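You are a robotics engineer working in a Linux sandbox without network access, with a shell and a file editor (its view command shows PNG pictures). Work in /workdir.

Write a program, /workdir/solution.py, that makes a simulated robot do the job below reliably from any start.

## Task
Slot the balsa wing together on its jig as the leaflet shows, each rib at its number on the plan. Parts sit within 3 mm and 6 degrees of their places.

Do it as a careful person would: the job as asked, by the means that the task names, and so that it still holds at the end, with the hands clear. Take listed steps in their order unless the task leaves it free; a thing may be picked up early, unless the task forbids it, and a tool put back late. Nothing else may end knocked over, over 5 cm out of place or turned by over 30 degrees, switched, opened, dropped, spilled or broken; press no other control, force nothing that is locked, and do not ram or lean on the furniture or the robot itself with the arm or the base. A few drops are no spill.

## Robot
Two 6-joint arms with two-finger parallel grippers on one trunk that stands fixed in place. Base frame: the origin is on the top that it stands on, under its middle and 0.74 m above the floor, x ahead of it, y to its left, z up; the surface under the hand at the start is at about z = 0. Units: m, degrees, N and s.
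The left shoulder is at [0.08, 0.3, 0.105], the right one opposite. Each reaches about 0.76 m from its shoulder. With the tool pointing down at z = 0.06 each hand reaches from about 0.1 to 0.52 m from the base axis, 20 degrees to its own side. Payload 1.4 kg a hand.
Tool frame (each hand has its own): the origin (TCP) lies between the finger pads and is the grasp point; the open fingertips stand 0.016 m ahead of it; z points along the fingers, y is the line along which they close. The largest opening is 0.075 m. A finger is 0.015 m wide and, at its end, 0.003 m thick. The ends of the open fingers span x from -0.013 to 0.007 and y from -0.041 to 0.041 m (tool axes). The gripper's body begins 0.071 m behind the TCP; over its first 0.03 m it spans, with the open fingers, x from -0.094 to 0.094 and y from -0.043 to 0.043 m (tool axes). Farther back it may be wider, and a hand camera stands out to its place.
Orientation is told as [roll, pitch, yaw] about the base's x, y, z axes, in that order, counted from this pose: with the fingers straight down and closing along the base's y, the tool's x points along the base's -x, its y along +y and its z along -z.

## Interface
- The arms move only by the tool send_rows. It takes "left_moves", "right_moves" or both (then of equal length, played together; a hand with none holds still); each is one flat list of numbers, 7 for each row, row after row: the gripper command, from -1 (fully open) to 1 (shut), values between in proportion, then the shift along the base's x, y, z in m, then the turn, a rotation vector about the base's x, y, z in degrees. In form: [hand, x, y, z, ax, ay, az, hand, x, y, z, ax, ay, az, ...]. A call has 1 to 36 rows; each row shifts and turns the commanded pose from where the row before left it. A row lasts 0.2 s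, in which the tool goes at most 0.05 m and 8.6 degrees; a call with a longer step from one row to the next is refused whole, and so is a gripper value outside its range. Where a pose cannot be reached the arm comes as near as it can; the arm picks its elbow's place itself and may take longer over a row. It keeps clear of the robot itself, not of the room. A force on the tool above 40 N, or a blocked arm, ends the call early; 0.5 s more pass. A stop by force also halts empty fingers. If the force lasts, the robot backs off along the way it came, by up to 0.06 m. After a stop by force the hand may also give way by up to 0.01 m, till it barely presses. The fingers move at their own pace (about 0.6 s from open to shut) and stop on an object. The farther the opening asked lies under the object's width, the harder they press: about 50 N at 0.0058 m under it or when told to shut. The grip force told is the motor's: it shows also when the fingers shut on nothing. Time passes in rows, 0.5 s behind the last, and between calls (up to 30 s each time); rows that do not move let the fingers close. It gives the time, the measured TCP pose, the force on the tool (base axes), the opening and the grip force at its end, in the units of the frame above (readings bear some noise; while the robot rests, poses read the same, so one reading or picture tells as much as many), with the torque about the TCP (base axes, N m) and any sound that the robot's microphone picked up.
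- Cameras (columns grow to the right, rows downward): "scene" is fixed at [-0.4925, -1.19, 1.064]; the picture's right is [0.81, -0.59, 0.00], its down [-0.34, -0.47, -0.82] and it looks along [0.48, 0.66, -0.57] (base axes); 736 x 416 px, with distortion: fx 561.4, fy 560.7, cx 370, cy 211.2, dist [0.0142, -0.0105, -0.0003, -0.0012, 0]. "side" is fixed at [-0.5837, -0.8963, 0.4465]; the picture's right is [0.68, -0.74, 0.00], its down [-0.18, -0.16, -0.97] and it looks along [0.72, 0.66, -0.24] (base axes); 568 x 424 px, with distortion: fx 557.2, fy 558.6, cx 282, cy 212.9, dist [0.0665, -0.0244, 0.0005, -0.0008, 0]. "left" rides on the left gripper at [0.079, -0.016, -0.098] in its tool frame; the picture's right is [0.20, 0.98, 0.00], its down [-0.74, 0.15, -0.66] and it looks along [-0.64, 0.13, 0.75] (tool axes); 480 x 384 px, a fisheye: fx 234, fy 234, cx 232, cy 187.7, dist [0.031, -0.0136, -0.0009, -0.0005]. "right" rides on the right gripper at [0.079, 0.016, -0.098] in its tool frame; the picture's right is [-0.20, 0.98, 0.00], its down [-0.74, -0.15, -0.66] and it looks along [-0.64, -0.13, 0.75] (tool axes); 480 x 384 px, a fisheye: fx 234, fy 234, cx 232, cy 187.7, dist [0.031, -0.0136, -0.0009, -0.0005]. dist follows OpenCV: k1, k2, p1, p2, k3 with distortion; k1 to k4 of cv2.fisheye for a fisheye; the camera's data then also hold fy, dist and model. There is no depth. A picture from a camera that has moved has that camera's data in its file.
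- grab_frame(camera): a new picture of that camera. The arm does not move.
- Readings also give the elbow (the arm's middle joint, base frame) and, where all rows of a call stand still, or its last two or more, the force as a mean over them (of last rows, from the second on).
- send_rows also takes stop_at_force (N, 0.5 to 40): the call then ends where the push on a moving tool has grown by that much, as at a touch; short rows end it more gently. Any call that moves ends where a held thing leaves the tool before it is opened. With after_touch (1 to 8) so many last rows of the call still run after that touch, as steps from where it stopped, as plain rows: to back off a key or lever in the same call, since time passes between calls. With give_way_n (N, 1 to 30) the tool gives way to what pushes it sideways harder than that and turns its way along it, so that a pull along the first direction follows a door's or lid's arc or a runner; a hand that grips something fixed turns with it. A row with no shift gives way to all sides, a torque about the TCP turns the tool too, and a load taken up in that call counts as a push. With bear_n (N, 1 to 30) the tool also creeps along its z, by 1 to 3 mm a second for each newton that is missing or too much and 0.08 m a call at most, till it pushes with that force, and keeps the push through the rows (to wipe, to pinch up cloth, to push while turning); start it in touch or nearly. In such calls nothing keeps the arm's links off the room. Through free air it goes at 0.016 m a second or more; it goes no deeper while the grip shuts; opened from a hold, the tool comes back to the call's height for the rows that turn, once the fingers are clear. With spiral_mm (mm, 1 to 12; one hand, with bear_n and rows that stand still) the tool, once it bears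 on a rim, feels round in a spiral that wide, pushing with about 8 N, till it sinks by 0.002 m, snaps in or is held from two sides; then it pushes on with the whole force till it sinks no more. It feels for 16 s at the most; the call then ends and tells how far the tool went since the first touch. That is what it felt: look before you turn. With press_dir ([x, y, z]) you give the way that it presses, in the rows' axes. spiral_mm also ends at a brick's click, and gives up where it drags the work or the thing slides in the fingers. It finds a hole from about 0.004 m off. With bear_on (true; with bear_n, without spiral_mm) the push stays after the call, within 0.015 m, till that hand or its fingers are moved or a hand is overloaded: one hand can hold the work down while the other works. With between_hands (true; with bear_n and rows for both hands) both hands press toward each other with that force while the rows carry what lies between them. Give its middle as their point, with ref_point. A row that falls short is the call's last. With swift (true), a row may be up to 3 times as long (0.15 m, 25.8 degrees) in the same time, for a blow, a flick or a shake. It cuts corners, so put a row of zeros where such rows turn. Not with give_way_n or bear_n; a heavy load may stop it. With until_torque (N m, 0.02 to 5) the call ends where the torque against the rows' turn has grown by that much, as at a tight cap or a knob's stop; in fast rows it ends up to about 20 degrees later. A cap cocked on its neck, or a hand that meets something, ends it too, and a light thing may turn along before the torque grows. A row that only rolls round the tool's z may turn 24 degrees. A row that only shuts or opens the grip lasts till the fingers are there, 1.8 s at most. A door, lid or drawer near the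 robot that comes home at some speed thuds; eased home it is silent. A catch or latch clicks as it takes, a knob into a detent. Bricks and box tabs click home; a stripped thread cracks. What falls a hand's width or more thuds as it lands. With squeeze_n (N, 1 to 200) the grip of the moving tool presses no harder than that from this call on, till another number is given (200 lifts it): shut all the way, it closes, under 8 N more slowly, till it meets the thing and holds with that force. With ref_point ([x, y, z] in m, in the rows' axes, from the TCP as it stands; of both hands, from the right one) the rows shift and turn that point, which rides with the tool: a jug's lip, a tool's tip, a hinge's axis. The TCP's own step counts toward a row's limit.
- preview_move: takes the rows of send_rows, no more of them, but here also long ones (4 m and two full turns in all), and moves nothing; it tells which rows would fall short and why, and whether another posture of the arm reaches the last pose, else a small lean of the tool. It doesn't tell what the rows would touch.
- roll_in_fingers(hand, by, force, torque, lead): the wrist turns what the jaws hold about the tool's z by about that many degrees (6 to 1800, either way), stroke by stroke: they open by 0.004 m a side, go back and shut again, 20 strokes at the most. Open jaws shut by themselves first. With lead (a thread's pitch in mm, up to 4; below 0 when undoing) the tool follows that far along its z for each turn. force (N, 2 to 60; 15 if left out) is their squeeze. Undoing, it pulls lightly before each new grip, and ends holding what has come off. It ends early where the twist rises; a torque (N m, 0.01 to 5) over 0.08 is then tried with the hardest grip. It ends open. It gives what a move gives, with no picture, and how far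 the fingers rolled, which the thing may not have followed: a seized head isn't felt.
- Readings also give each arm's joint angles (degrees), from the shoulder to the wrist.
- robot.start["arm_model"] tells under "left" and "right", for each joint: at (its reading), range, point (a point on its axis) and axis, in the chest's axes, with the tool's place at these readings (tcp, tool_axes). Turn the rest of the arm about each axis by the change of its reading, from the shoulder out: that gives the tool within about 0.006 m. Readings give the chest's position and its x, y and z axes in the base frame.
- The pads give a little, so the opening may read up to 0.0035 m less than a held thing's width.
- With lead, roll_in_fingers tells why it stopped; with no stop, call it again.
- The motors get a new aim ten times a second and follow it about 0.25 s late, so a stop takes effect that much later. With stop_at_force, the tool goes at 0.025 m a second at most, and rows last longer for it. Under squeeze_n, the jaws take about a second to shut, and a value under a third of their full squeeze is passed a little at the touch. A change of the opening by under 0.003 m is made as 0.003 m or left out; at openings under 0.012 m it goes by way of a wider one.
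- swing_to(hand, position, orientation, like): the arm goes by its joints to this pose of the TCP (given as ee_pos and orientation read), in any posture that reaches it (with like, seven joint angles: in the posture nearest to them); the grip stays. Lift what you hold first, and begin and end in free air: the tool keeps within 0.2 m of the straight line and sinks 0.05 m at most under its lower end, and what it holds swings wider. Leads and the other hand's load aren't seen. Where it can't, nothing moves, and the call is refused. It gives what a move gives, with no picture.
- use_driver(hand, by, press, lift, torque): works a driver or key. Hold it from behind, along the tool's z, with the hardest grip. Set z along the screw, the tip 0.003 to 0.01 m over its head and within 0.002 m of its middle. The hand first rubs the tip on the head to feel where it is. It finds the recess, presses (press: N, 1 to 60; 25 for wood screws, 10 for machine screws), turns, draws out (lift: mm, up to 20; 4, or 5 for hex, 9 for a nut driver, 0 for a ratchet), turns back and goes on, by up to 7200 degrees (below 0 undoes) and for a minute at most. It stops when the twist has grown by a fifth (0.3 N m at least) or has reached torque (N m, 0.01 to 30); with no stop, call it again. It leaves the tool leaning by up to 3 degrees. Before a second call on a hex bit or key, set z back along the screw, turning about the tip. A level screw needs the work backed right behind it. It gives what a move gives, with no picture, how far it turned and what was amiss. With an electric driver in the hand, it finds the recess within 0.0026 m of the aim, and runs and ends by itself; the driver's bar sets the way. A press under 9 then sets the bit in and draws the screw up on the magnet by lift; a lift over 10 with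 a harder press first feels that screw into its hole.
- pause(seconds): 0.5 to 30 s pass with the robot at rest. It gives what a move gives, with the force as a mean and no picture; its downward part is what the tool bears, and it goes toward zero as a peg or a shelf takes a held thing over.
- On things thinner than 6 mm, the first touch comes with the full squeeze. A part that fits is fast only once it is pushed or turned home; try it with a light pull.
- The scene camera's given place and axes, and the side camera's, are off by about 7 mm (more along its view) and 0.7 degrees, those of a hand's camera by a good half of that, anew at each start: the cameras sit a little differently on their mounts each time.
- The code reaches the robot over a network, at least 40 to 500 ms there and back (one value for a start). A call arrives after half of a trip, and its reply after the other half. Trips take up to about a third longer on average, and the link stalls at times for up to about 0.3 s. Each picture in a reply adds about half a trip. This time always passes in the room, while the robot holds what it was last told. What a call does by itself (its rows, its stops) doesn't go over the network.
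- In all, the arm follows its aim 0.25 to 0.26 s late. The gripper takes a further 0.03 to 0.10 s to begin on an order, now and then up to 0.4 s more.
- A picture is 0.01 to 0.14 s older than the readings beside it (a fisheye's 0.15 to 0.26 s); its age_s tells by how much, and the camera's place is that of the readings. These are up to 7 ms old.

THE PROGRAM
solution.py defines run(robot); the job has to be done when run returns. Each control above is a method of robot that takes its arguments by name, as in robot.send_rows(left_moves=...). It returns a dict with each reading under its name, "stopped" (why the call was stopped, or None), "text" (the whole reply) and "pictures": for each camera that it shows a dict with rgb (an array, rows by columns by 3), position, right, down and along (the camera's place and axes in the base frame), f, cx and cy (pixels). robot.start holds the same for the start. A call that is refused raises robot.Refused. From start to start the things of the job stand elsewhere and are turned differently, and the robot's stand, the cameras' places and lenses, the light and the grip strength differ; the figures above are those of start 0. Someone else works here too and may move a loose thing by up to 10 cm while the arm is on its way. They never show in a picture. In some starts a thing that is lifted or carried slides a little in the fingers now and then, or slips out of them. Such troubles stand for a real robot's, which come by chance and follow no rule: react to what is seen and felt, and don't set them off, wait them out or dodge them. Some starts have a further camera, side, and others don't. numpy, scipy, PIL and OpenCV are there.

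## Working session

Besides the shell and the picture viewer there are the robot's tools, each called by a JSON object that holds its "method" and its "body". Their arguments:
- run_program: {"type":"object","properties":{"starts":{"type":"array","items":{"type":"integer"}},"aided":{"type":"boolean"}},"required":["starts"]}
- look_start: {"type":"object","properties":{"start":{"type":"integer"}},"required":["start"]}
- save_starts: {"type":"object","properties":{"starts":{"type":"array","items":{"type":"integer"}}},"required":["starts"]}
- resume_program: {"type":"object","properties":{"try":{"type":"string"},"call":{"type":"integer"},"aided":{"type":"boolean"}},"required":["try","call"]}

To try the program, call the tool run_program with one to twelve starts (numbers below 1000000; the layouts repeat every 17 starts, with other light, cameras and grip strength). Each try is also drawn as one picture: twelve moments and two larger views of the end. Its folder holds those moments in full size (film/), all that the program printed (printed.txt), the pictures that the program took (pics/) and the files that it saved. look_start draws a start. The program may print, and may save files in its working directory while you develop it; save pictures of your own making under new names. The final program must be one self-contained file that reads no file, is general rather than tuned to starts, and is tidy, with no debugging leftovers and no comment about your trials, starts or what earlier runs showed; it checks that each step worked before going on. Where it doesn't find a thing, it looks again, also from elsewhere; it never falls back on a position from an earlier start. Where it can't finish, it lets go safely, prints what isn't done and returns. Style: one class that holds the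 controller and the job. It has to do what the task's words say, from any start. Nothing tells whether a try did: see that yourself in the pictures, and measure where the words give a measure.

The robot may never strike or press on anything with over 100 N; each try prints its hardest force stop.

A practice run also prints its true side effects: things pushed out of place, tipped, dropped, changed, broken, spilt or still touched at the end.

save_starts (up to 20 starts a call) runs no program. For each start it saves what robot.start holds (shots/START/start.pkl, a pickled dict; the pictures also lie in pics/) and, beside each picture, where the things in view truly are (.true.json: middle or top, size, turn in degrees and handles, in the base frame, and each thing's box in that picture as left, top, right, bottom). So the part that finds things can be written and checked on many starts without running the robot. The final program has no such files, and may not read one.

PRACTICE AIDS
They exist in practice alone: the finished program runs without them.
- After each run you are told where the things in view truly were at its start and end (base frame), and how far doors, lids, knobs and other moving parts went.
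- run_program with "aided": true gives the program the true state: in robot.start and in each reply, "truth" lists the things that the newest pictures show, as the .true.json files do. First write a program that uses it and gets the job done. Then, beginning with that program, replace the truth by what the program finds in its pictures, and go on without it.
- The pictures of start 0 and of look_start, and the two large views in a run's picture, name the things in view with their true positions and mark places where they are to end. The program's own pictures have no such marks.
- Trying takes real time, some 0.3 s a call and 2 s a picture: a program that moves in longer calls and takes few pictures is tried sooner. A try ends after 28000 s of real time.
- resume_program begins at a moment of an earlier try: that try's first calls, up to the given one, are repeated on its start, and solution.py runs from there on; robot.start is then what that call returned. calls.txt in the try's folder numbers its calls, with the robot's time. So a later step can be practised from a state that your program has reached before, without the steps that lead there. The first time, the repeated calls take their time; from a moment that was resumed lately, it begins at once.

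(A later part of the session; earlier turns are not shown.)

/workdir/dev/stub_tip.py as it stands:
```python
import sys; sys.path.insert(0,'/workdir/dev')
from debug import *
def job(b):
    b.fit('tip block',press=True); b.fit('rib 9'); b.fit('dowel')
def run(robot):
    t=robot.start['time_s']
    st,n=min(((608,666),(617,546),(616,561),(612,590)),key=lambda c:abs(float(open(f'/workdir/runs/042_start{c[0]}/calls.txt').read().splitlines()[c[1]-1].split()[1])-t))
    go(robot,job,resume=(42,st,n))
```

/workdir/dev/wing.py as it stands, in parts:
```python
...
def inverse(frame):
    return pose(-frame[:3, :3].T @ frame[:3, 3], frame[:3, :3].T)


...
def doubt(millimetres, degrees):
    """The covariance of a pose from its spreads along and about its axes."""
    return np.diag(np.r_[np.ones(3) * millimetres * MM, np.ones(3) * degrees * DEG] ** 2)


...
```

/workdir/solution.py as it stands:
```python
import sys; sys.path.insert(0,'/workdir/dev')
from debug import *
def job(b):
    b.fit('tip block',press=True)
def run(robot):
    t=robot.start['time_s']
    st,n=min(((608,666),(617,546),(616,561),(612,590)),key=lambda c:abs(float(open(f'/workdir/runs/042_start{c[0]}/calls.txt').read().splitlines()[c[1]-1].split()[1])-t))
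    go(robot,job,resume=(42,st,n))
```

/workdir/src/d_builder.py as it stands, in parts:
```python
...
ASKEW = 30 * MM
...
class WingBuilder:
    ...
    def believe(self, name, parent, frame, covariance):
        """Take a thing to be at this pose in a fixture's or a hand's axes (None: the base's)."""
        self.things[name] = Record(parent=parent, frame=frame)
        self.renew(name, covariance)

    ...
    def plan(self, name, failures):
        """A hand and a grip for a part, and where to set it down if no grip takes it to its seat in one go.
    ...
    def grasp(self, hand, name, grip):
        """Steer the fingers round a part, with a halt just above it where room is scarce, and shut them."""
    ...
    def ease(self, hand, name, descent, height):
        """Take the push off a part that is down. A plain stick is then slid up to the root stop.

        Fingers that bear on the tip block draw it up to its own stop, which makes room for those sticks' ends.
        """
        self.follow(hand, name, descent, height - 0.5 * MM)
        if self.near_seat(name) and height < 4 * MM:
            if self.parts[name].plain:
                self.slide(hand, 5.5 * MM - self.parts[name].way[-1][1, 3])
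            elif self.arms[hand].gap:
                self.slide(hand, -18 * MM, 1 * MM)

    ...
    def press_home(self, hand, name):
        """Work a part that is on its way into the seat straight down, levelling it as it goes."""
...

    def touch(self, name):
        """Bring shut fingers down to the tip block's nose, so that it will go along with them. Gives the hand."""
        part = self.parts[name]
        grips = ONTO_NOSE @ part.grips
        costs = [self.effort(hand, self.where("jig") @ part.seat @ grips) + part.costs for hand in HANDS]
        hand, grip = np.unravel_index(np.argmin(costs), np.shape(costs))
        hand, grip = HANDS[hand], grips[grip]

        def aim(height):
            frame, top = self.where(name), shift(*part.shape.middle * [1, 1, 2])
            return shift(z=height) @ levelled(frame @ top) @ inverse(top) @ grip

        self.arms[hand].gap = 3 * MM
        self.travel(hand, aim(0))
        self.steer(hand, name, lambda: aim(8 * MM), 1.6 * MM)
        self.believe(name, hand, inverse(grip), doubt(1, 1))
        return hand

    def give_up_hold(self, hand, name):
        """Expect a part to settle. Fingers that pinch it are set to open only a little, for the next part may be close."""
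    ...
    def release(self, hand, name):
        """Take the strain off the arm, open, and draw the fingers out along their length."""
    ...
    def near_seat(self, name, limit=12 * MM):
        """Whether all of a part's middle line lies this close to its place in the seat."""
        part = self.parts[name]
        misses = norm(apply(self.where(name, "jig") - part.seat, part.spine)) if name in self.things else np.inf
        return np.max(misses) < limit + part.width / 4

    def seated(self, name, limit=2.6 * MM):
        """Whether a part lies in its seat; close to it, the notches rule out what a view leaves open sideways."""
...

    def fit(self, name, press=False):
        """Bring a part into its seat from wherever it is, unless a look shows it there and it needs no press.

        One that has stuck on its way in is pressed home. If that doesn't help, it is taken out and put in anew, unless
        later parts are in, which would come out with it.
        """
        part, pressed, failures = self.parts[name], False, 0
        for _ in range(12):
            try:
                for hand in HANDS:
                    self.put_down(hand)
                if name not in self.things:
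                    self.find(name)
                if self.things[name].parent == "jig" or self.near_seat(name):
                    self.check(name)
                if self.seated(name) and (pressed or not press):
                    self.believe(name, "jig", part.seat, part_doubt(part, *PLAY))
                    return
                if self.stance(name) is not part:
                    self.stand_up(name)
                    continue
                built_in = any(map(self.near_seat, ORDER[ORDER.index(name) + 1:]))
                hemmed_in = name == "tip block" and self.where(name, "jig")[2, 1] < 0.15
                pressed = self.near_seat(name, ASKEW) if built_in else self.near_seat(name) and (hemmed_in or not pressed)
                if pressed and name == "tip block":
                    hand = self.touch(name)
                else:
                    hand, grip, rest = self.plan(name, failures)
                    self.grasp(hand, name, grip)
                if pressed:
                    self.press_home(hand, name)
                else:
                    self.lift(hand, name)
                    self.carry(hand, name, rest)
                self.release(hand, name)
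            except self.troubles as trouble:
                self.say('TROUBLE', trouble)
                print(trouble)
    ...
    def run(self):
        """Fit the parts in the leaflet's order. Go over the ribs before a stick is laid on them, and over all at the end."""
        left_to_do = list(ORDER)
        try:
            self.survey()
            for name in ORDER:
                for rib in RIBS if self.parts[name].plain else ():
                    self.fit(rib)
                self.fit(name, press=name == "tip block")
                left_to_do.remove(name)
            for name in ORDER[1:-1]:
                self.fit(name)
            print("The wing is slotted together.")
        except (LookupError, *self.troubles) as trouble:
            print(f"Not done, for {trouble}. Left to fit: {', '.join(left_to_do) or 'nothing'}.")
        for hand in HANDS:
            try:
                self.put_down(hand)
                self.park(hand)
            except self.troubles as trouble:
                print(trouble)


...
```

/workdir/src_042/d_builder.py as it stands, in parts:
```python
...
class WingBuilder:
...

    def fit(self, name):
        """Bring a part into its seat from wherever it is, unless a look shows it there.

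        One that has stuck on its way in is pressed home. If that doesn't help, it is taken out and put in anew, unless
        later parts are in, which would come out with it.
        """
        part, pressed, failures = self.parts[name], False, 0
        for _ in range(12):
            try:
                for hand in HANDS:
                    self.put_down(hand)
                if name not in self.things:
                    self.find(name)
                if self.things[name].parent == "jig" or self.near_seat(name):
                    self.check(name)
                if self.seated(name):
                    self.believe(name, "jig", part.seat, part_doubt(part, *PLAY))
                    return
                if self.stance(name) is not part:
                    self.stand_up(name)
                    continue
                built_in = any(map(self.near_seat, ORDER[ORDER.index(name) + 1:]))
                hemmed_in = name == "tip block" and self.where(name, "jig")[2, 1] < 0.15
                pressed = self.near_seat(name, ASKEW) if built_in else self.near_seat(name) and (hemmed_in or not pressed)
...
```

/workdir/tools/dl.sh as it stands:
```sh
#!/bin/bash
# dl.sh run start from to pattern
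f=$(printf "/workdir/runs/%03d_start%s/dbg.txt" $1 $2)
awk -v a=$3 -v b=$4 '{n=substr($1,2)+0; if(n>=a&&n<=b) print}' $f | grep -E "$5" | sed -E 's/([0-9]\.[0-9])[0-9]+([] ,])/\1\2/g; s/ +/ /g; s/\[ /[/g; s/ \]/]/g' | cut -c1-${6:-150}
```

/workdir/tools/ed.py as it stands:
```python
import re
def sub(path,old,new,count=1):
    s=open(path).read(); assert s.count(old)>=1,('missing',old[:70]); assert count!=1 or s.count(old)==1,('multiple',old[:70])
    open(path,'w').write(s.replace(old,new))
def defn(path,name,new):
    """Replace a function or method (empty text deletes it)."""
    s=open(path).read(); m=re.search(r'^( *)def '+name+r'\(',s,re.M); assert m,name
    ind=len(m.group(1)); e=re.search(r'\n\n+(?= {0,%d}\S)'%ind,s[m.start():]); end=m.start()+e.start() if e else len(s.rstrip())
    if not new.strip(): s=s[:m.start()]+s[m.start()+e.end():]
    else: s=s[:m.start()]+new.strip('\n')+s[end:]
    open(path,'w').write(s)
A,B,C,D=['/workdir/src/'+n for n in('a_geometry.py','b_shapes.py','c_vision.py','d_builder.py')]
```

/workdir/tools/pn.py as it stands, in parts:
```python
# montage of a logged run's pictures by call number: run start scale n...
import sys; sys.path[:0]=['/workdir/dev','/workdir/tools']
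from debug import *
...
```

{"method": "resume_program", "body": {"try": "042_start608", "call": 666, "aided": true}}

```text
start 608: the program ran to its end; ended at 1464 s after 24 calls; force stops 0; side effects: none; picture: runs/048_start608/film.png
truly, at the start (base frame, m): number one rib middle [0.388, -0.229, 0.018], turned 180.0 degrees; number two rib middle [0.289, -0.226, 0.018], turned -180.0 degrees; number three rib middle [0.454, -0.224, 0.018], turned 180.0 degrees; number four rib middle [0.223, -0.222, 0.018], turned -180.0 degrees; number five rib middle [0.355, -0.22, 0.018], turned -180.0 degrees; number six rib middle [0.487, -0.217, 0.018], turned -180.0 degrees; number seven rib middle [0.256, -0.215, 0.018], turned -180.0 degrees; number eight rib middle [0.421, -0.213, 0.018], turned -180.0 degrees; number nine rib middle [0.322, -0.211, 0.018], turned -180.0 degrees; main spar middle [0.327, 0.186, 0.019], turned -159.0 degrees; rear spar middle [0.381, 0.354, 0.018], turned 0.0 degrees; trailing edge strip middle [0.38, 0.472, 0.016], turned 6.0 degrees; leading edge dowel middle [0.383, 0.386, 0.016], turned 0.0 degrees; top spar middle [0.383, 0.42, 0.016], turned 0.0 degrees; wing tip block middle [0.458, 0.028, 0.008], turned -171.0 degrees; black gear middle [0.343, -0.41, 0.019], turned -90.0 degrees
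truly, at the end (base frame, m): number one rib middle [0.305, 0.25, 0.024], turned -90.0 degrees; number two rib middle [0.302, 0.21, 0.024], turned -90.0 degrees; number three rib middle [0.3, 0.17, 0.024], turned -90.0 degrees; number four rib middle [0.298, 0.13, 0.024], turned -90.0 degrees; number five rib middle [0.296, 0.09, 0.024], turned -90.0 degrees; number six rib middle [0.293, 0.05, 0.024], turned -90.0 degrees; number seven rib middle [0.291, 0.01, 0.024], turned -90.0 degrees; number eight rib middle [0.289, -0.03, 0.024], turned -90.0 degrees; number nine rib middle [0.286, -0.07, 0.024], turned -90.0 degrees; main spar middle [0.271, 0.087, 0.019], turned -90.0 degrees; rear spar middle [0.317, 0.087, 0.018], turned -90.0 degrees; trailing edge strip middle [0.365, 0.093, 0.016], turned -90.0 degrees; leading edge dowel middle [0.383, 0.386, 0.016], turned 0.0 degrees; top spar middle [0.383, 0.42, 0.016], turned 0.0 degrees; wing tip block middle [0.295, -0.089, 0.02], turned -89.0 degrees; wing leaflet middle [0.616, 0.109, 0.133], turned -90.0 degrees
calls 690 sim 1463.9 cpu 4 wall 66
```

```bash
cd /workdir && tools/dl.sh 48 608 666 905 "down|state|TROUBLE|plan|lowered|slid " 130 | head -50
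```

```text
[668] state tip block [0.1 1.0 0.1 0.5 -0.5 -1.1] 1.8 2.8 truth (array([-0.2, 1.1 , 0.]), -92.0, 0, [0.0, 0.0])
[670] state tip block [-0.0 1.3 0.1 0.2 0.0 -1.5] 2.3 2.2 truth (array([-0.2, 1.1 , 0.]), -92.0, 0, [0.0, 0.0])
[678] down 5.3 [-0.9 1.2 5.0 -0.2 0.1 -1.6] lean [0.3 0.3 0.0] -0.2
[679] down 1.7 [0.3 2.5 1.3 0.0 0.1 -1.6] lean [0.0 0.0 0.0] 0.8
[680] down -1.9 [-0.8 2.1 0.2 0.1 0. -1.5] lean [0.3 -0.0 -0.0] 8.6
[681] down -0.2 [-0.3 1.5 0.3 0.3 0.0 -0.3] lean [0.4 -0.7 0.1] 3.7
[682] slid [-0.0 -9.0 1.0 2.7 -0.0 -0.6] [2.2, 3.5, 5.5]
[688] state tip block [-0.5 -0.3 -0.7 -0.3 -0.5 0.5] 1.5 2.2 truth (array([-0.2, 0.1 , 0.]), -89.0, 0, [0.0, 0.0])
[690] state tip block [-0.6 -0.8 -0.1 -0.5 -0.0 1.0] 1.8 1.5 truth (array([-0.2, 0.1 , 0.]), -89.0, 0, [0.0, 0.0])
```

```bash
cd /workdir && cat > /tmp/e7.py <<'E'
import sys; sys.path.insert(0,'/workdir/tools')
from ed import *
sub(D,'''    def touch(self, name):
        """Bring shut fingers down to the tip block's nose, so that it will go along with them. Gives the hand."""
''','''    def press_block(self, name="tip block"):
        """Press the tip block home with shut fingers on its nose, for there is no room to grip it beside the last rib."""
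''')
sub(D,'''        self.believe(name, hand, inverse(grip), doubt(1, 1))
        return hand
''','''        self.believe(name, hand, inverse(grip), doubt(1, 1))
        self.press_home(hand, name)
        self.release(hand, name)
''')
sub(D,"makes room for those sticks' ends.","makes room for the dowel's end.")
sub(D,"    def fit(self, name, press=False):","    def fit(self, name):")
sub(D,"unless a look shows it there and it needs no press.","unless a look shows it there.")
sub(D,'''        later parts are in, which would come out with it.
        """
        part, pressed, failures = self.parts[name], False, 0
''','''        later parts are in, which would come out with it. For a stuck dowel, the tip block is first seen to.
        """
        part, pressed, cramped, failures = self.parts[name], False, name == "dowel", 0
''')
sub(D,"if self.seated(name) and (pressed or not press):","if self.seated(name):")
sub(D,'''                built_in = any(''','''                if cramped and self.near_seat(name, ASKEW):
                    cramped = False
                    self.press_block()
                    continue
                built_in = any(''')
sub(D,'''                    hand = self.touch(name)
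                else:
                    hand, grip, rest = self.plan(name, failures)
                    self.grasp(hand, name, grip)
''','''                    self.press_block()
                    continue
                hand, grip, rest = self.plan(name, failures)
                self.grasp(hand, name, grip)
''')
sub(D,'''self.fit(name, press=name == "tip block")''','''self.fit(name)''')
E
python /tmp/e7.py && ./mkfinal && sed -i "s/b.fit('tip block',press=True); b.fit('rib 9'); b.fit('dowel')/b.fit('tip block'); b.fit('dowel'); b.fit('rib 9'); b.fit('tip block')/" dev/stub_tip.py && cp dev/stub_tip.py solution.py
```

```text
1854 lines; longest 127
```

{"method": "resume_program", "body": {"try": "042_start608", "call": 666, "aided": true}}

```text
start 608: the program ran to its end; ended at 1636 s after 107 calls; force stops 0; side effects: none; picture: runs/049_start608/film.png
truly, at the start (base frame, m): number one rib middle [0.388, -0.229, 0.018], turned 180.0 degrees; number two rib middle [0.289, -0.226, 0.018], turned -180.0 degrees; number three rib middle [0.454, -0.224, 0.018], turned 180.0 degrees; number four rib middle [0.223, -0.222, 0.018], turned -180.0 degrees; number five rib middle [0.355, -0.22, 0.018], turned -180.0 degrees; number six rib middle [0.487, -0.217, 0.018], turned -180.0 degrees; number seven rib middle [0.256, -0.215, 0.018], turned -180.0 degrees; number eight rib middle [0.421, -0.213, 0.018], turned -180.0 degrees; number nine rib middle [0.322, -0.211, 0.018], turned -180.0 degrees; main spar middle [0.327, 0.186, 0.019], turned -159.0 degrees; rear spar middle [0.381, 0.354, 0.018], turned 0.0 degrees; trailing edge strip middle [0.38, 0.472, 0.016], turned 6.0 degrees; leading edge dowel middle [0.383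, 0.386, 0.016], turned 0.0 degrees; top spar middle [0.383, 0.42, 0.016], turned 0.0 degrees; wing tip block middle [0.458, 0.028, 0.008], turned -171.0 degrees; black gear middle [0.343, -0.41, 0.019], turned -90.0 degrees
truly, at the end (base frame, m): number one rib middle [0.305, 0.25, 0.024], turned -90.0 degrees; number two rib middle [0.303, 0.21, 0.024], turned -90.0 degrees; number three rib middle [0.3, 0.17, 0.024], turned -90.0 degrees; number four rib middle [0.298, 0.13, 0.024], turned -90.0 degrees; number five rib middle [0.296, 0.09, 0.024], turned -90.0 degrees; number six rib middle [0.293, 0.05, 0.024], turned -90.0 degrees; number seven rib middle [0.291, 0.01, 0.024], turned -90.0 degrees; number eight rib middle [0.289, -0.03, 0.024], turned -90.0 degrees; number nine rib middle [0.287, -0.07, 0.024], turned -91.0 degrees; main spar middle [0.271, 0.087, 0.019], turned -90.0 degrees; rear spar middle [0.317, 0.087, 0.018], turned -90.0 degrees; trailing edge strip middle [0.365, 0.093, 0.016], turned -90.0 degrees; leading edge dowel middle [0.24, 0.094, 0.019], turned -90.0 degrees; top spar middle [0.383, 0.42, 0.016], turned 0.0 degrees; wing tip block middle [0.295, -0.089, 0.02], turned -89.0 degrees; ball bearing middle [0.233, -0.41, 0.017], turned -90.0 degrees
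calls 773 sim 1635.8 cpu 12 wall 312
```

```bash
cd /workdir && cp final.py solution.py; tools/dl.sh 49 608 666 999 "state|TROUBLE|plan|lowered|slid " 130 | head -50
```

```text
[668] state tip block [0.1 1.0 0.1 0.4 -0.6 -1.0] 1.8 2.8 truth (array([-0.2, 1.1 , 0.]), -92.0, 0, [0.0, 0.0])
[670] state tip block [-0.1 1.2 0.0 0.0 0.0 -1.5] 2.3 2.1 truth (array([-0.2, 1.1 , 0.]), -92.0, 0, [0.0, 0.0])
[670] state dowel [146.0 295.8 -3.1 -0.0 0.1 90.0] 501.8 335.3 truth (array([143.2, 293.5 , -3.3]), 0.0, 0, [0.0, 0.0])
[670] plan dowel left grip 4 fetch [0 0] 0.0 direct 0.0 None
[699] lowered 4.2 probe [0. 0. 0.] part [0.4 -1.4 3.8 -1.0 0.0 -0.0] in hand [-0.1 -0.0 -0.1 -0.1 -0.0 -0.0]
[710] lowered 2.9 probe [-0.0 0.1 -0.0] part [0.2 -1.8 2.4 -1.4 -0.2 -0.1] in hand [-0.1 -0.0 -0.2 -0.3 -0.0 -0.0]
[712] slid [0.9 -0.3 0.5 -1.2 -0.1 0.1] [0.2, -5.6, 4.6]
[718] state dowel [0.4 -0.3 3.5 -3.2 -0.4 0.] 12.7 12.7 truth (array([0.2, 0.5 , 5.7]), -90.0, 2, [0.0, 0.0])
[720] state dowel [0.5 1.6 4.9 -3.3 -0.5 -0.4] 14.6 12.7 truth (array([0.2, 0.5 , 5.7]), -90.0, 2, [0.0, 0.0])
[734] slid [-0. -12.6 1.2 1.9 0.1 -0.2] [1.6, 4.3, 3.5]
[740] state dowel [-1.0 1.9 4.7 -2.8 -0.5 -1.0] 13.6 4.5 truth (array([0.2, 0.5 , -0.3]), -90.0, 0, [0.0, 0.0])
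[743] state dowel [-1.6 -0.6 2.9 -1.5 -1.0 -0.9] 8.6 6.4 truth (array([0.2, 0.5 , -0.3]), -90.0, 0, [0.0, 0.0])
[743] plan dowel left grip 4 fetch [0 0] 0.0 direct 0.0 None
[760] slid [0.3 0.0 0.0 -0.7 0.1 0.1] [1.1, -3.4, 3.9]
[766] state dowel [-0.2 -0.3 0.2 0.5 -0.2 0.4] 2.5 1.1 truth (array([0.2, 1.5 , -0.3]), -90.0, 0, [0.0, 0.0])
[766] state dowel [-0.2 -0.3 0.2 0.5 -0.2 0.4] 2.5 1.1 truth (array([0.2, 1.5 , -0.3]), -90.0, 0, [0.0, 0.0])
[768] state rib 9 [0.3 0.4 0.1 0.1 -0. -0.2] 0.7 0.3 truth (array([0.5, 0.5, 0.]), -91.0, 0, [0.0, 0.0])
[768] state rib 9 [0.3 0.4 0.1 0.1 -0. -0.2] 0.7 0.3 truth (array([0.5, 0.5, 0.]), -91.0, 0, [0.0, 0.0])
[770] state tip block [-0.2 -1.1 0.0 -1.1 0.1 0.9] 1.8 1.8 truth (array([-0.2, 0.1 , 0.]), -89.0, 0, [0.0, 0.0])
[773] state tip block [-0.1 -0.7 -0.0 -0.5 0.0 0.9] 1.4 1.6 truth (array([-0.2, 0.1 , 0.]), -89.0, 0, [0.0, 0.0])
```

```bash
cd /workdir && rm -rf src_050 && cp -r src src_050 && cp final.py final_050.py && cp final.py solution.py && python -m pyflakes solution.py 2>&1 | head; grep -nE "say|mmdeg|truth|open\(|pickle" solution.py | head; ls runs | grep -E "start7[0-9][0-9]" | head -3
```

```text
python3.13: No module named pyflakes
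```

{"method": "run_program", "body": {"starts": [700,701,702,703,704,705,706,707,708,709,710,711]}}

```text
start 700: the program ran to its end; ended at 2034 s after 677 calls; force stops 0; side effects: none; picture: runs/050_start700/film.png
truly, at the start (base frame, m): number one rib middle [0.388, -0.329, 0.018], turned 180.0 degrees; number two rib middle [0.289, -0.326, 0.018], turned -180.0 degrees; number three rib middle [0.454, -0.324, 0.018], turned 180.0 degrees; number four rib middle [0.223, -0.322, 0.018], turned -180.0 degrees; number five rib middle [0.355, -0.32, 0.018], turned -180.0 degrees; number six rib middle [0.487, -0.317, 0.018], turned -180.0 degrees; number seven rib middle [0.256, -0.315, 0.018], turned -180.0 degrees; number eight rib middle [0.421, -0.313, 0.018], turned -180.0 degrees; number nine rib middle [0.322, -0.311, 0.018], turned -180.0 degrees; main spar middle [0.381, 0.222, 0.019], turned 0.0 degrees; rear spar middle [0.381, 0.254, 0.018], turned 0.0 degrees; trailing edge strip middle [0.38, 0.372, 0.016], turned 6.0 degrees; leading edge dowel middle [0.383, 0.286, 0.016], turned 0.0 degrees; top spar middle [0.383, 0.32, 0.016], turned 0.0 degrees; wing tip block middle [0.452, -0.12, 0.008], turned 4.0 degrees; black gear middle [0.343, -0.51, 0.019], turned -90.0 degrees
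truly, at the end (base frame, m): number one rib middle [0.305, 0.15, 0.024], turned -90.0 degrees; number two rib middle [0.302, 0.11, 0.024], turned -90.0 degrees; number three rib middle [0.3, 0.07, 0.024], turned -90.0 degrees; number four rib middle [0.298, 0.03, 0.024], turned -90.0 degrees; number five rib middle [0.296, -0.01, 0.024], turned -90.0 degrees; number six rib middle [0.431, -0.31, 0.019], turned 173.0 degrees; number seven rib middle [0.256, -0.315, 0.018], turned -180.0 degrees; number eight rib middle [0.42, -0.313, 0.018], turned -180.0 degrees; number nine rib middle [0.322, -0.311, 0.018], turned -180.0 degrees; main spar middle [0.271, -0.013, 0.019], turned -90.0 degrees; rear spar middle [0.317, -0.013, 0.018], turned -90.0 degrees; trailing edge strip middle [0.365, -0.007, 0.016], turned -90.0 degrees; leading edge dowel middle [0.383, 0.286, 0.016], turned 0.0 degrees; top spar middle [0.383, 0.32, 0.016], turned 0.0 degrees; wing tip block middle [0.452, -0.12, 0.008], turned 4.0 degrees; ball bearing middle [0.233, -0.51, 0.017], turned -90.0 degrees
the right arm stopped: stopped in row 5 (right hand): the held thing left the tool; the commanded pose is now the measured one
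the rib 6 isn't where it was
the rib 6 isn't where it was
no grip reaches the rib 6 as it lies
no grip reaches the rib 6 as it lies
no grip reaches the rib 6 as it lies
no grip reaches the rib 6 as it lies
no grip reaches the rib 6 as it lies
no grip reaches the rib 6 as it lies
no grip reaches the rib 6 as it lies
no grip reaches the rib 6 as it lies
no grip reaches the rib 6 as it lies
Not done, for the rib 6 doesn't go into its seat. Left to fit: rib 6, rib 7, rib 8, rib 9, tip block, dowel, top spar.

start 701: the program ran to its end; ended at 1593 s after 726 calls; force stops 0; side effects: none; picture: runs/050_start701/film.png
truly, at the start (base frame, m): number one rib middle [0.388, -0.229, 0.018], turned 180.0 degrees; number two rib middle [0.289, -0.226, 0.018], turned -180.0 degrees; number three rib middle [0.454, -0.224, 0.018], turned 180.0 degrees; number four rib middle [0.223, -0.222, 0.018], turned -180.0 degrees; number five rib middle [0.355, -0.22, 0.018], turned -180.0 degrees; number six rib middle [0.487, -0.217, 0.018], turned -180.0 degrees; number seven rib middle [0.256, -0.215, 0.018], turned -180.0 degrees; number eight rib middle [0.421, -0.213, 0.018], turned -180.0 degrees; number nine rib middle [0.322, -0.211, 0.018], turned -180.0 degrees; main spar middle [0.278, 0.097, 0.019], turned 154.0 degrees; rear spar middle [0.381, 0.354, 0.018], turned 0.0 degrees; trailing edge strip middle [0.38, 0.472, 0.016], turned 6.0 degrees; leading edge dowel middle [0.383, 0.386, 0.016], turned 0.0 degrees; top spar middle [0.383, 0.42, 0.016], turned 0.0 degrees; wing tip block middle [0.469, -0.053, 0.008], turned -3.0 degrees; black gear middle [0.343, -0.41, 0.019], turned -90.0 degrees
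truly, at the end (base frame, m): number one rib middle [0.304, 0.25, 0.024], turned -90.0 degrees; number two rib middle [0.302, 0.21, 0.024], turned -90.0 degrees; number three rib middle [0.3, 0.17, 0.024], turned -90.0 degrees; number four rib middle [0.297, 0.13, 0.024], turned -90.0 degrees; number five rib middle [0.295, 0.09, 0.024], turned -90.0 degrees; number six rib middle [0.293, 0.05, 0.024], turned -90.0 degrees; number seven rib middle [0.291, 0.01, 0.024], turned -90.0 degrees; number eight rib middle [0.288, -0.03, 0.024], turned -90.0 degrees; number nine rib middle [0.286, -0.07, 0.024], turned -90.0 degrees; main spar middle [0.271, 0.087, 0.019], turned -90.0 degrees; rear spar middle [0.317, 0.087, 0.018], turned -90.0 degrees; trailing edge strip middle [0.364, 0.093, 0.016], turned -90.0 degrees; leading edge dowel middle [0.24, 0.093, 0.019], turned -90.0 degrees; top spar middle [0.271, 0.093, 0.033], turned -90.0 degrees; wing tip block middle [0.295, -0.089, 0.02], turned -89.0 degrees; ball bearing middle [0.233, -0.41, 0.017], turned -90.0 degrees
The wing is slotted together.

start 702: the program ran to its end; ended at 1543 s after 675 calls; force stops 0; side effects: none; picture: runs/050_start702/film.png
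truly, at the start (base frame, m): number one rib middle [0.388, -0.329, 0.018], turned 180.0 degrees; number two rib middle [0.289, -0.326, 0.018], turned -180.0 degrees; number three rib middle [0.454, -0.324, 0.018], turned 180.0 degrees; number four rib middle [0.223, -0.322, 0.018], turned -180.0 degrees; number five rib middle [0.355, -0.32, 0.018], turned -180.0 degrees; number six rib middle [0.487, -0.317, 0.018], turned -180.0 degrees; number seven rib middle [0.256, -0.315, 0.018], turned -180.0 degrees; number eight rib middle [0.421, -0.313, 0.018], turned -180.0 degrees; number nine rib middle [0.322, -0.311, 0.018], turned -180.0 degrees; main spar middle [0.201, 0.088, 0.018], turned -35.0 degrees; rear spar middle [0.383, 0.239, 0.018], turned 1.0 degrees; trailing edge strip middle [0.38, 0.372, 0.016], turned 6.0 degrees; leading edge dowel middle [0.383, 0.286, 0.016], turned 0.0 degrees; top spar middle [0.383, 0.32, 0.016], turned 0.0 degrees; wing tip block middle [0.456, -0.147, 0.008], turned -14.0 degrees; black gear middle [0.343, -0.51, 0.019], turned -90.0 degrees
truly, at the end (base frame, m): number one rib middle [0.305, 0.15, 0.024], turned -90.0 degrees; number two rib middle [0.303, 0.11, 0.024], turned -90.0 degrees; number three rib middle [0.301, 0.07, 0.024], turned -90.0 degrees; number four rib middle [0.298, 0.03, 0.024], turned -90.0 degrees; number five rib middle [0.296, -0.01, 0.024], turned -90.0 degrees; number six rib middle [0.294, -0.05, 0.024], turned -90.0 degrees; number seven rib middle [0.292, -0.09, 0.024], turned -90.0 degrees; number eight rib middle [0.289, -0.13, 0.024], turned -90.0 degrees; number nine rib middle [0.287, -0.17, 0.024], turned -90.0 degrees; main spar middle [0.271, -0.013, 0.019], turned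 -90.0 degrees; rear spar middle [0.317, -0.013, 0.018], turned -90.0 degrees; trailing edge strip middle [0.365, -0.007, 0.016], turned -90.0 degrees; leading edge dowel middle [0.241, -0.007, 0.019], turned -90.0 degrees; top spar middle [0.272, -0.007, 0.033], turned -90.0 degrees; wing tip block middle [0.296, -0.189, 0.02], turned -89.0 degrees; ball bearing middle [0.233, -0.51, 0.017], turned -90.0 degrees
The wing is slotted together.

start 703: the program ran to its end; ended at 1679 s after 831 calls; force stops 0; side effects: none; picture: runs/050_start703/film.png
truly, at the start (base frame, m): number one rib middle [0.388, -0.229, 0.018], turned 180.0 degrees; number two rib middle [0.289, -0.226, 0.018], turned -180.0 degrees; number three rib middle [0.454, -0.224, 0.018], turned 180.0 degrees; number four rib middle [0.223, -0.222, 0.018], turned -180.0 degrees; number five rib middle [0.355, -0.22, 0.018], turned -180.0 degrees; number six rib middle [0.487, -0.217, 0.018], turned -180.0 degrees; number seven rib middle [0.256, -0.215, 0.018], turned -180.0 degrees; number eight rib middle [0.421, -0.213, 0.018], turned -180.0 degrees; number nine rib middle [0.322, -0.211, 0.018], turned -180.0 degrees; main spar middle [0.321, 0.02, 0.019], turned 125.0 degrees; rear spar middle [0.381, 0.354, 0.018], turned 0.0 degrees; trailing edge strip middle [0.38, 0.472, 0.016], turned 6.0 degrees; leading edge dowel middle [0.383, 0.386, 0.016], turned 0.0 degrees; top spar middle [0.383, 0.42, 0.016], turned 0.0 degrees; wing tip block middle [0.477, 0.021, 0.008], turned 4.0 degrees; black gear middle [0.343, -0.41, 0.019], turned -90.0 degrees
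truly, at the end (base frame, m): number one rib middle [0.304, 0.25, 0.024], turned -90.0 degrees; number two rib middle [0.302, 0.21, 0.024], turned -90.0 degrees; number three rib middle [0.3, 0.17, 0.024], turned -90.0 degrees; number four rib middle [0.298, 0.13, 0.024], turned -90.0 degrees; number five rib middle [0.296, 0.09, 0.024], turned -90.0 degrees; number six rib middle [0.294, 0.05, 0.024], turned -90.0 degrees; number seven rib middle [0.291, 0.01, 0.024], turned -90.0 degrees; number eight rib middle [0.289, -0.03, 0.024], turned -90.0 degrees; number nine rib middle [0.287, -0.07, 0.024], turned -90.0 degrees; main spar middle [0.271, 0.087, 0.019], turned -90.0 degrees; rear spar middle [0.317, 0.087, 0.018], turned -90.0 degrees; trailing edge strip middle [0.365, 0.093, 0.016], turned -90.0 degrees; leading edge dowel middle [0.24, 0.093, 0.019], turned -90.0 degrees; top spar middle [0.272, 0.094, 0.033], turned -90.0 degrees; wing tip block middle [0.296, -0.089, 0.02], turned -89.0 degrees; brass gear middle [0.288, -0.41, 0.019], turned -90.0 degrees
the rib 1 isn't where it was
The wing is slotted together.

start 704: the program ran to its end; ended at 1595 s after 763 calls; force stops 0; side effects: none; picture: runs/050_start704/film.png
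truly, at the start (base frame, m): number one rib middle [0.388, -0.229, 0.018], turned 180.0 degrees; number two rib middle [0.289, -0.226, 0.018], turned -180.0 degrees; number three rib middle [0.454, -0.224, 0.018], turned 180.0 degrees; number four rib middle [0.223, -0.222, 0.018], turned -180.0 degrees; number five rib middle [0.355, -0.22, 0.018], turned -180.0 degrees; number six rib middle [0.487, -0.217, 0.018], turned -180.0 degrees; number seven rib middle [0.256, -0.215, 0.018], turned -180.0 degrees; number eight rib middle [0.421, -0.213, 0.018], turned -180.0 degrees; number nine rib middle [0.322, -0.211, 0.018], turned -180.0 degrees; main spar middle [0.296, 0.096, 0.019], turned 118.0 degrees; rear spar middle [0.381, 0.354, 0.018], turned 0.0 degrees; trailing edge strip middle [0.38, 0.472, 0.016], turned 6.0 degrees; leading edge dowel middle [0.383, 0.386, 0.016], turned 0.0 degrees; top spar middle [0.383, 0.42, 0.016], turned 0.0 degrees; wing tip block middle [0.465, 0.028, 0.008], turned 3.0 degrees; black gear middle [0.343, -0.41, 0.019], turned -90.0 degrees
truly, at the end (base frame, m): number one rib middle [0.305, 0.25, 0.024], turned -90.0 degrees; number two rib middle [0.303, 0.21, 0.024], turned -90.0 degrees; number three rib middle [0.3, 0.17, 0.024], turned -90.0 degrees; number four rib middle [0.298, 0.13, 0.024], turned -90.0 degrees; number five rib middle [0.296, 0.09, 0.024], turned -90.0 degrees; number six rib middle [0.294, 0.05, 0.024], turned -90.0 degrees; number seven rib middle [0.292, 0.01, 0.024], turned -90.0 degrees; number eight rib middle [0.289, -0.03, 0.024], turned -90.0 degrees; number nine rib middle [0.287, -0.07, 0.024], turned -90.0 degrees; main spar middle [0.271, 0.087, 0.019], turned -90.0 degrees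; rear spar middle [0.317, 0.087, 0.018], turned -90.0 degrees; trailing edge strip middle [0.364, 0.093, 0.016], turned -90.0 degrees; leading edge dowel middle [0.241, 0.093, 0.019], turned -90.0 degrees; top spar middle [0.272, 0.094, 0.033], turned -90.0 degrees; wing tip block middle [0.295, -0.089, 0.02], turned -90.0 degrees; ball bearing middle [0.233, -0.41, 0.017], turned -90.0 degrees
The wing is slotted together.

start 705: the program ran to its end; ended at 1425 s after 669 calls; force stops 1, the hardest at 40 N; side effects: none; picture: runs/050_start705/film.png
truly, at the start (base frame, m): number one rib middle [0.388, -0.329, 0.018], turned 180.0 degrees; number two rib middle [0.289, -0.326, 0.018], turned -180.0 degrees; number three rib middle [0.454, -0.324, 0.018], turned 180.0 degrees; number four rib middle [0.223, -0.322, 0.018], turned -180.0 degrees; number five rib middle [0.355, -0.32, 0.018], turned -180.0 degrees; number six rib middle [0.487, -0.317, 0.018], turned -180.0 degrees; number seven rib middle [0.256, -0.315, 0.018], turned -180.0 degrees; number eight rib middle [0.421, -0.313, 0.018], turned -180.0 degrees; number nine rib middle [0.322, -0.311, 0.018], turned -180.0 degrees; main spar middle [0.233, 0.01, 0.019], turned -19.0 degrees; rear spar middle [0.381, 0.254, 0.018], turned 0.0 degrees; trailing edge strip middle [0.38, 0.372, 0.016], turned 6.0 degrees; leading edge dowel middle [0.383, 0.286, 0.016], turned 0.0 degrees; top spar middle [0.383, 0.32, 0.016], turned 0.0 degrees; wing tip block middle [0.454, 0.023, 0.008], turned -11.0 degrees; black gear middle [0.343, -0.51, 0.019], turned -90.0 degrees
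truly, at the end (base frame, m): number one rib middle [0.305, 0.15, 0.024], turned -90.0 degrees; number two rib middle [0.302, 0.11, 0.024], turned -90.0 degrees; number three rib middle [0.3, 0.07, 0.024], turned -90.0 degrees; number four rib middle [0.298, 0.03, 0.024], turned -90.0 degrees; number five rib middle [0.296, -0.01, 0.024], turned -90.0 degrees; number six rib middle [0.293, -0.05, 0.024], turned -90.0 degrees; number seven rib middle [0.291, -0.09, 0.024], turned -90.0 degrees; number eight rib middle [0.289, -0.13, 0.024], turned -90.0 degrees; number nine rib middle [0.287, -0.17, 0.024], turned -90.0 degrees; main spar middle [0.271, -0.013, 0.019], turned -90.0 degrees; rear spar middle [0.317, -0.013, 0.018], turned -90.0 degrees; trailing edge strip middle [0.365, -0.007, 0.016], turned -90.0 degrees; leading edge dowel middle [0.24, -0.007, 0.019], turned -90.0 degrees; top spar middle [0.271, -0.006, 0.033], turned -90.0 degrees; wing tip block middle [0.296, -0.189, 0.02], turned -91.0 degrees; ball bearing middle [0.233, -0.51, 0.017], turned -90.0 degrees
the right arm stopped: stopped in row 1 (right hand): the force on the tool passed its limit at 40 N (the readings are from after the stop); the commanded pose is now the measured one
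The wing is slotted together.

start 706: the program ran to its end; ended at 1740 s after 713 calls; force stops 0; side effects: none; picture: runs/050_start706/film.png
truly, at the start (base frame, m): number one rib middle [0.388, -0.229, 0.018], turned 180.0 degrees; number two rib middle [0.289, -0.226, 0.018], turned -180.0 degrees; number three rib middle [0.454, -0.224, 0.018], turned 180.0 degrees; number four rib middle [0.223, -0.222, 0.018], turned -180.0 degrees; number five rib middle [0.355, -0.22, 0.018], turned -180.0 degrees; number six rib middle [0.487, -0.217, 0.018], turned -180.0 degrees; number seven rib middle [0.256, -0.215, 0.018], turned -180.0 degrees; number eight rib middle [0.421, -0.213, 0.018], turned -180.0 degrees; number nine rib middle [0.322, -0.211, 0.018], turned -180.0 degrees; main spar middle [0.292, 0.214, 0.019], turned 13.0 degrees; rear spar middle [0.381, 0.354, 0.018], turned 0.0 degrees; trailing edge strip middle [0.38, 0.472, 0.016], turned 6.0 degrees; leading edge dowel middle [0.383, 0.386, 0.016], turned 0.0 degrees; top spar middle [0.383, 0.42, 0.016], turned 0.0 degrees; wing tip block middle [0.454, 0.011, 0.008], turned 0.0 degrees; black gear middle [0.343, -0.41, 0.019], turned -90.0 degrees
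truly, at the end (base frame, m): number one rib middle [0.304, 0.25, 0.024], turned -90.0 degrees; number two rib middle [0.302, 0.21, 0.024], turned -90.0 degrees; number three rib middle [0.3, 0.17, 0.024], turned -90.0 degrees; number four rib middle [0.298, 0.13, 0.024], turned -90.0 degrees; number five rib middle [0.296, 0.09, 0.024], turned -90.0 degrees; number six rib middle [0.294, 0.05, 0.024], turned -90.0 degrees; number seven rib middle [0.291, 0.01, 0.024], turned -90.0 degrees; number eight rib middle [0.289, -0.03, 0.024], turned -90.0 degrees; number nine rib middle [0.287, -0.07, 0.024], turned -90.0 degrees; main spar middle [0.271, 0.087, 0.019], turned -90.0 degrees; rear spar middle [0.317, 0.087, 0.018], turned -90.0 degrees; trailing edge strip middle [0.365, 0.093, 0.016], turned -90.0 degrees; leading edge dowel middle [0.24, 0.094, 0.019], turned -90.0 degrees; top spar middle [0.271, 0.094, 0.033], turned -90.0 degrees; wing tip block middle [0.296, -0.089, 0.02], turned -89.0 degrees; ball bearing middle [0.233, -0.41, 0.017], turned -90.0 degrees
The wing is slotted together.

start 707: the program ran to its end; ended at 1441 s after 707 calls; force stops 0; side effects: none; picture: runs/050_start707/film.png
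truly, at the start (base frame, m): number one rib middle [0.388, -0.329, 0.018], turned 180.0 degrees; number two rib middle [0.289, -0.326, 0.018], turned -180.0 degrees; number three rib middle [0.454, -0.324, 0.018], turned 180.0 degrees; number four rib middle [0.223, -0.322, 0.018], turned -180.0 degrees; number five rib middle [0.355, -0.32, 0.018], turned -180.0 degrees; number six rib middle [0.487, -0.317, 0.018], turned -180.0 degrees; number seven rib middle [0.256, -0.315, 0.018], turned -180.0 degrees; number eight rib middle [0.421, -0.313, 0.018], turned -180.0 degrees; number nine rib middle [0.322, -0.311, 0.018], turned -180.0 degrees; main spar middle [0.287, -0.032, 0.019], turned -78.0 degrees; rear spar middle [0.381, 0.254, 0.018], turned 0.0 degrees; trailing edge strip middle [0.38, 0.372, 0.016], turned 6.0 degrees; leading edge dowel middle [0.383, 0.286, 0.016], turned 0.0 degrees; top spar middle [0.383, 0.32, 0.016], turned 0.0 degrees; wing tip block middle [0.598, -0.3, 0.008], turned -89.0 degrees; black gear middle [0.343, -0.51, 0.019], turned -90.0 degrees
truly, at the end (base frame, m): number one rib middle [0.304, 0.15, 0.024], turned -90.0 degrees; number two rib middle [0.302, 0.11, 0.024], turned -90.0 degrees; number three rib middle [0.3, 0.07, 0.024], turned -90.0 degrees; number four rib middle [0.298, 0.03, 0.024], turned -90.0 degrees; number five rib middle [0.296, -0.01, 0.024], turned -90.0 degrees; number six rib middle [0.294, -0.05, 0.024], turned -90.0 degrees; number seven rib middle [0.291, -0.09, 0.024], turned -90.0 degrees; number eight rib middle [0.289, -0.129, 0.024], turned -90.0 degrees; number nine rib middle [0.287, -0.17, 0.024], turned -90.0 degrees; main spar middle [0.271, -0.013, 0.019], turned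 -90.0 degrees; rear spar middle [0.317, -0.013, 0.018], turned -90.0 degrees; trailing edge strip middle [0.365, -0.007, 0.016], turned -90.0 degrees; leading edge dowel middle [0.24, -0.007, 0.019], turned -90.0 degrees; top spar middle [0.271, -0.006, 0.033], turned -90.0 degrees; wing tip block middle [0.296, -0.189, 0.02], turned -89.0 degrees; ball bearing middle [0.233, -0.51, 0.017], turned -90.0 degrees
The wing is slotted together.

start 708: the program ran to its end; ended at 1294 s after 674 calls; force stops 0; side effects: none; picture: runs/050_start708/film.png
truly, at the start (base frame, m): number one rib middle [0.388, -0.329, 0.018], turned 180.0 degrees; number two rib middle [0.289, -0.326, 0.018], turned -180.0 degrees; number three rib middle [0.454, -0.324, 0.018], turned 180.0 degrees; number four rib middle [0.223, -0.322, 0.018], turned -180.0 degrees; number five rib middle [0.355, -0.32, 0.018], turned -180.0 degrees; number six rib middle [0.487, -0.317, 0.018], turned -180.0 degrees; number seven rib middle [0.256, -0.315, 0.018], turned -180.0 degrees; number eight rib middle [0.421, -0.313, 0.018], turned -180.0 degrees; number nine rib middle [0.322, -0.311, 0.018], turned -180.0 degrees; main spar middle [0.381, 0.222, 0.019], turned 0.0 degrees; rear spar middle [0.381, 0.254, 0.018], turned 0.0 degrees; trailing edge strip middle [0.38, 0.372, 0.016], turned 6.0 degrees; leading edge dowel middle [0.383, 0.286, 0.016], turned 0.0 degrees; top spar middle [0.383, 0.32, 0.016], turned 0.0 degrees; wing tip block middle [0.451, -0.07, 0.008], turned 160.0 degrees; black gear middle [0.343, -0.51, 0.019], turned -90.0 degrees
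truly, at the end (base frame, m): number one rib middle [0.305, 0.15, 0.024], turned -90.0 degrees; number two rib middle [0.303, 0.11, 0.024], turned -90.0 degrees; number three rib middle [0.3, 0.07, 0.024], turned -90.0 degrees; number four rib middle [0.298, 0.03, 0.024], turned -90.0 degrees; number five rib middle [0.296, -0.01, 0.024], turned -90.0 degrees; number six rib middle [0.293, -0.05, 0.024], turned -90.0 degrees; number seven rib middle [0.291, -0.09, 0.024], turned -90.0 degrees; number eight rib middle [0.289, -0.13, 0.024], turned -90.0 degrees; number nine rib middle [0.286, -0.17, 0.024], turned -90.0 degrees; main spar middle [0.271, -0.013, 0.019], turned -90.0 degrees; rear spar middle [0.317, -0.013, 0.018], turned -90.0 degrees; trailing edge strip middle [0.365, -0.007, 0.016], turned -90.0 degrees; leading edge dowel middle [0.24, -0.007, 0.019], turned -90.0 degrees; top spar middle [0.271, -0.006, 0.033], turned -90.0 degrees; wing tip block middle [0.295, -0.189, 0.02], turned -90.0 degrees; ball bearing middle [0.233, -0.51, 0.017], turned -90.0 degrees
The wing is slotted together.

start 709: the program ran to its end; ended at 1252 s after 647 calls; force stops 0; side effects: none; picture: runs/050_start709/film.png
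truly, at the start (base frame, m): number one rib middle [0.388, -0.329, 0.018], turned 180.0 degrees; number two rib middle [0.289, -0.326, 0.018], turned -180.0 degrees; number three rib middle [0.454, -0.324, 0.018], turned 180.0 degrees; number four rib middle [0.223, -0.322, 0.018], turned -180.0 degrees; number five rib middle [0.355, -0.32, 0.018], turned -180.0 degrees; number six rib middle [0.487, -0.317, 0.018], turned -180.0 degrees; number seven rib middle [0.256, -0.315, 0.018], turned -180.0 degrees; number eight rib middle [0.421, -0.313, 0.018], turned -180.0 degrees; number nine rib middle [0.322, -0.311, 0.018], turned -180.0 degrees; main spar middle [0.381, 0.222, 0.019], turned 0.0 degrees; rear spar middle [0.381, 0.254, 0.018], turned 0.0 degrees; trailing edge strip middle [0.38, 0.372, 0.016], turned 6.0 degrees; leading edge dowel middle [0.383, 0.286, 0.016], turned 0.0 degrees; top spar middle [0.383, 0.32, 0.016], turned 0.0 degrees; wing tip block middle [0.459, -0.022, 0.008], turned -6.0 degrees; black gear middle [0.343, -0.51, 0.019], turned -90.0 degrees
truly, at the end (base frame, m): number one rib middle [0.304, 0.15, 0.024], turned -90.0 degrees; number two rib middle [0.302, 0.11, 0.024], turned -90.0 degrees; number three rib middle [0.3, 0.07, 0.024], turned -90.0 degrees; number four rib middle [0.297, 0.03, 0.024], turned -90.0 degrees; number five rib middle [0.295, -0.01, 0.024], turned -90.0 degrees; number six rib middle [0.293, -0.05, 0.024], turned -90.0 degrees; number seven rib middle [0.291, -0.09, 0.024], turned -90.0 degrees; number eight rib middle [0.289, -0.13, 0.024], turned -90.0 degrees; number nine rib middle [0.287, -0.17, 0.024], turned -90.0 degrees; main spar middle [0.271, -0.013, 0.019], turned -90.0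 degrees; rear spar middle [0.317, -0.013, 0.018], turned -90.0 degrees; trailing edge strip middle [0.365, -0.007, 0.016], turned -90.0 degrees; leading edge dowel middle [0.24, -0.006, 0.019], turned -90.0 degrees; top spar middle [0.271, -0.007, 0.033], turned -90.0 degrees; wing tip block middle [0.296, -0.189, 0.02], turned -90.0 degrees; ball bearing middle [0.233, -0.51, 0.017], turned -90.0 degrees
The wing is slotted together.

start 710: the program ran to its end; ended at 1562 s after 604 calls; force stops 2, the hardest at 42 N; side effects: none; picture: runs/050_start710/film.png
truly, at the start (base frame, m): number one rib middle [0.388, -0.229, 0.018], turned 180.0 degrees; number two rib middle [0.289, -0.226, 0.018], turned -180.0 degrees; number three rib middle [0.454, -0.224, 0.018], turned 180.0 degrees; number four rib middle [0.223, -0.222, 0.018], turned -180.0 degrees; number five rib middle [0.355, -0.22, 0.018], turned -180.0 degrees; number six rib middle [0.487, -0.217, 0.018], turned -180.0 degrees; number seven rib middle [0.256, -0.215, 0.018], turned -180.0 degrees; number eight rib middle [0.421, -0.213, 0.018], turned -180.0 degrees; number nine rib middle [0.322, -0.211, 0.018], turned -180.0 degrees; main spar middle [0.327, 0.186, 0.019], turned -159.0 degrees; rear spar middle [0.381, 0.354, 0.018], turned 0.0 degrees; trailing edge strip middle [0.38, 0.472, 0.016], turned 6.0 degrees; leading edge dowel middle [0.383, 0.386, 0.016], turned 0.0 degrees; top spar middle [0.383, 0.42, 0.016], turned 0.0 degrees; wing tip block middle [0.458, 0.028, 0.008], turned -171.0 degrees; black gear middle [0.343, -0.41, 0.019], turned -90.0 degrees
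truly, at the end (base frame, m): number one rib middle [0.304, 0.25, 0.024], turned -90.0 degrees; number two rib middle [0.29, 0.081, 0.014], turned 11.0 degrees; number three rib middle [0.454, -0.224, 0.018], turned 180.0 degrees; number four rib middle [0.223, -0.222, 0.018], turned -180.0 degrees; number five rib middle [0.355, -0.22, 0.018], turned -180.0 degrees; number six rib middle [0.487, -0.217, 0.018], turned -180.0 degrees; number seven rib middle [0.256, -0.215, 0.018], turned -180.0 degrees; number eight rib middle [0.421, -0.213, 0.018], turned -180.0 degrees; number nine rib middle [0.322, -0.211, 0.018], turned -180.0 degrees; main spar middle [0.271, 0.087, 0.019], turned -90.0 degrees; rear spar middle [0.317, 0.087, 0.018], turned -90.0 degrees; trailing edge strip middle [0.365, 0.093, 0.016], turned -90.0 degrees; leading edge dowel middle [0.383, 0.386, 0.016], turned 0.0 degrees; top spar middle [0.383, 0.42, 0.016], turned 0.0 degrees; wing tip block middle [0.458, 0.028, 0.008], turned -171.0 degrees; ball bearing middle [0.233, -0.41, 0.017], turned -90.0 degrees
the left arm stopped: stopped in row 18 (left hand): the held thing left the tool; the commanded pose is now the measured one
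the rib 2 isn't where it was
the left arm stopped: stopped in row 2 (left hand): the force on the tool passed its limit at 40 N (the readings are from after the stop); the commanded pose is now the measured one
the rib 2 isn't where it was
the rib 2 isn't where it was
the left hand has come down on something
the left arm stopped: stopped in row 4 (left hand): the force on the tool passed its limit at 42 N (the readings are from after the stop); the commanded pose is now the measured one
the left hand has come down on something
the left hand has come down on something
the left hand has come down on something
the left hand has come down on something
Not done, for the rib 2 doesn't go into its seat. Left to fit: rib 2, rib 3, rib 4, rib 5, rib 6, rib 7, rib 8, rib 9, tip block, dowel, top spar.

start 711: the program ran to its end; ended at 1750 s after 772 calls; force stops 0; side effects: none; picture: runs/050_start711/film.png
truly, at the start (base frame, m): number one rib middle [0.388, -0.229, 0.018], turned 180.0 degrees; number two rib middle [0.289, -0.226, 0.018], turned -180.0 degrees; number three rib middle [0.454, -0.224, 0.018], turned 180.0 degrees; number four rib middle [0.223, -0.222, 0.018], turned -180.0 degrees; number five rib middle [0.355, -0.22, 0.018], turned -180.0 degrees; number six rib middle [0.487, -0.217, 0.018], turned -180.0 degrees; number seven rib middle [0.256, -0.215, 0.018], turned -180.0 degrees; number eight rib middle [0.421, -0.213, 0.018], turned -180.0 degrees; number nine rib middle [0.322, -0.211, 0.018], turned -180.0 degrees; main spar middle [0.327, 0.177, 0.019], turned 8.0 degrees; rear spar middle [0.381, 0.354, 0.018], turned 0.0 degrees; trailing edge strip middle [0.38, 0.472, 0.016], turned 6.0 degrees; leading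 edge dowel middle [0.383, 0.386, 0.016], turned 0.0 degrees; top spar middle [0.383, 0.42, 0.016], turned 0.0 degrees; wing tip block middle [0.465, -0.001, 0.008], turned 18.0 degrees; black gear middle [0.343, -0.41, 0.019], turned -90.0 degrees
truly, at the end (base frame, m): number one rib middle [0.304, 0.25, 0.024], turned -90.0 degrees; number two rib middle [0.302, 0.21, 0.024], turned -90.0 degrees; number three rib middle [0.3, 0.17, 0.024], turned -90.0 degrees; number four rib middle [0.298, 0.13, 0.024], turned -90.0 degrees; number five rib middle [0.296, 0.09, 0.024], turned -90.0 degrees; number six rib middle [0.294, 0.05, 0.024], turned -90.0 degrees; number seven rib middle [0.291, 0.01, 0.024], turned -90.0 degrees; number eight rib middle [0.289, -0.03, 0.024], turned -90.0 degrees; number nine rib middle [0.287, -0.07, 0.024], turned -90.0 degrees; main spar middle [0.271, 0.087, 0.019], turned -90.0 degrees; rear spar middle [0.317, 0.087, 0.018], turned -90.0 degrees; trailing edge strip middle [0.365, 0.093, 0.016], turned -90.0 degrees; leading edge dowel middle [0.24, 0.094, 0.019], turned -90.0 degrees; top spar middle [0.271, 0.094, 0.033], turned -90.0 degrees; wing tip block middle [0.295, -0.089, 0.02], turned -90.0 degrees; ball bearing middle [0.233, -0.41, 0.017], turned -90.0 degrees
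The wing is slotted together.
```

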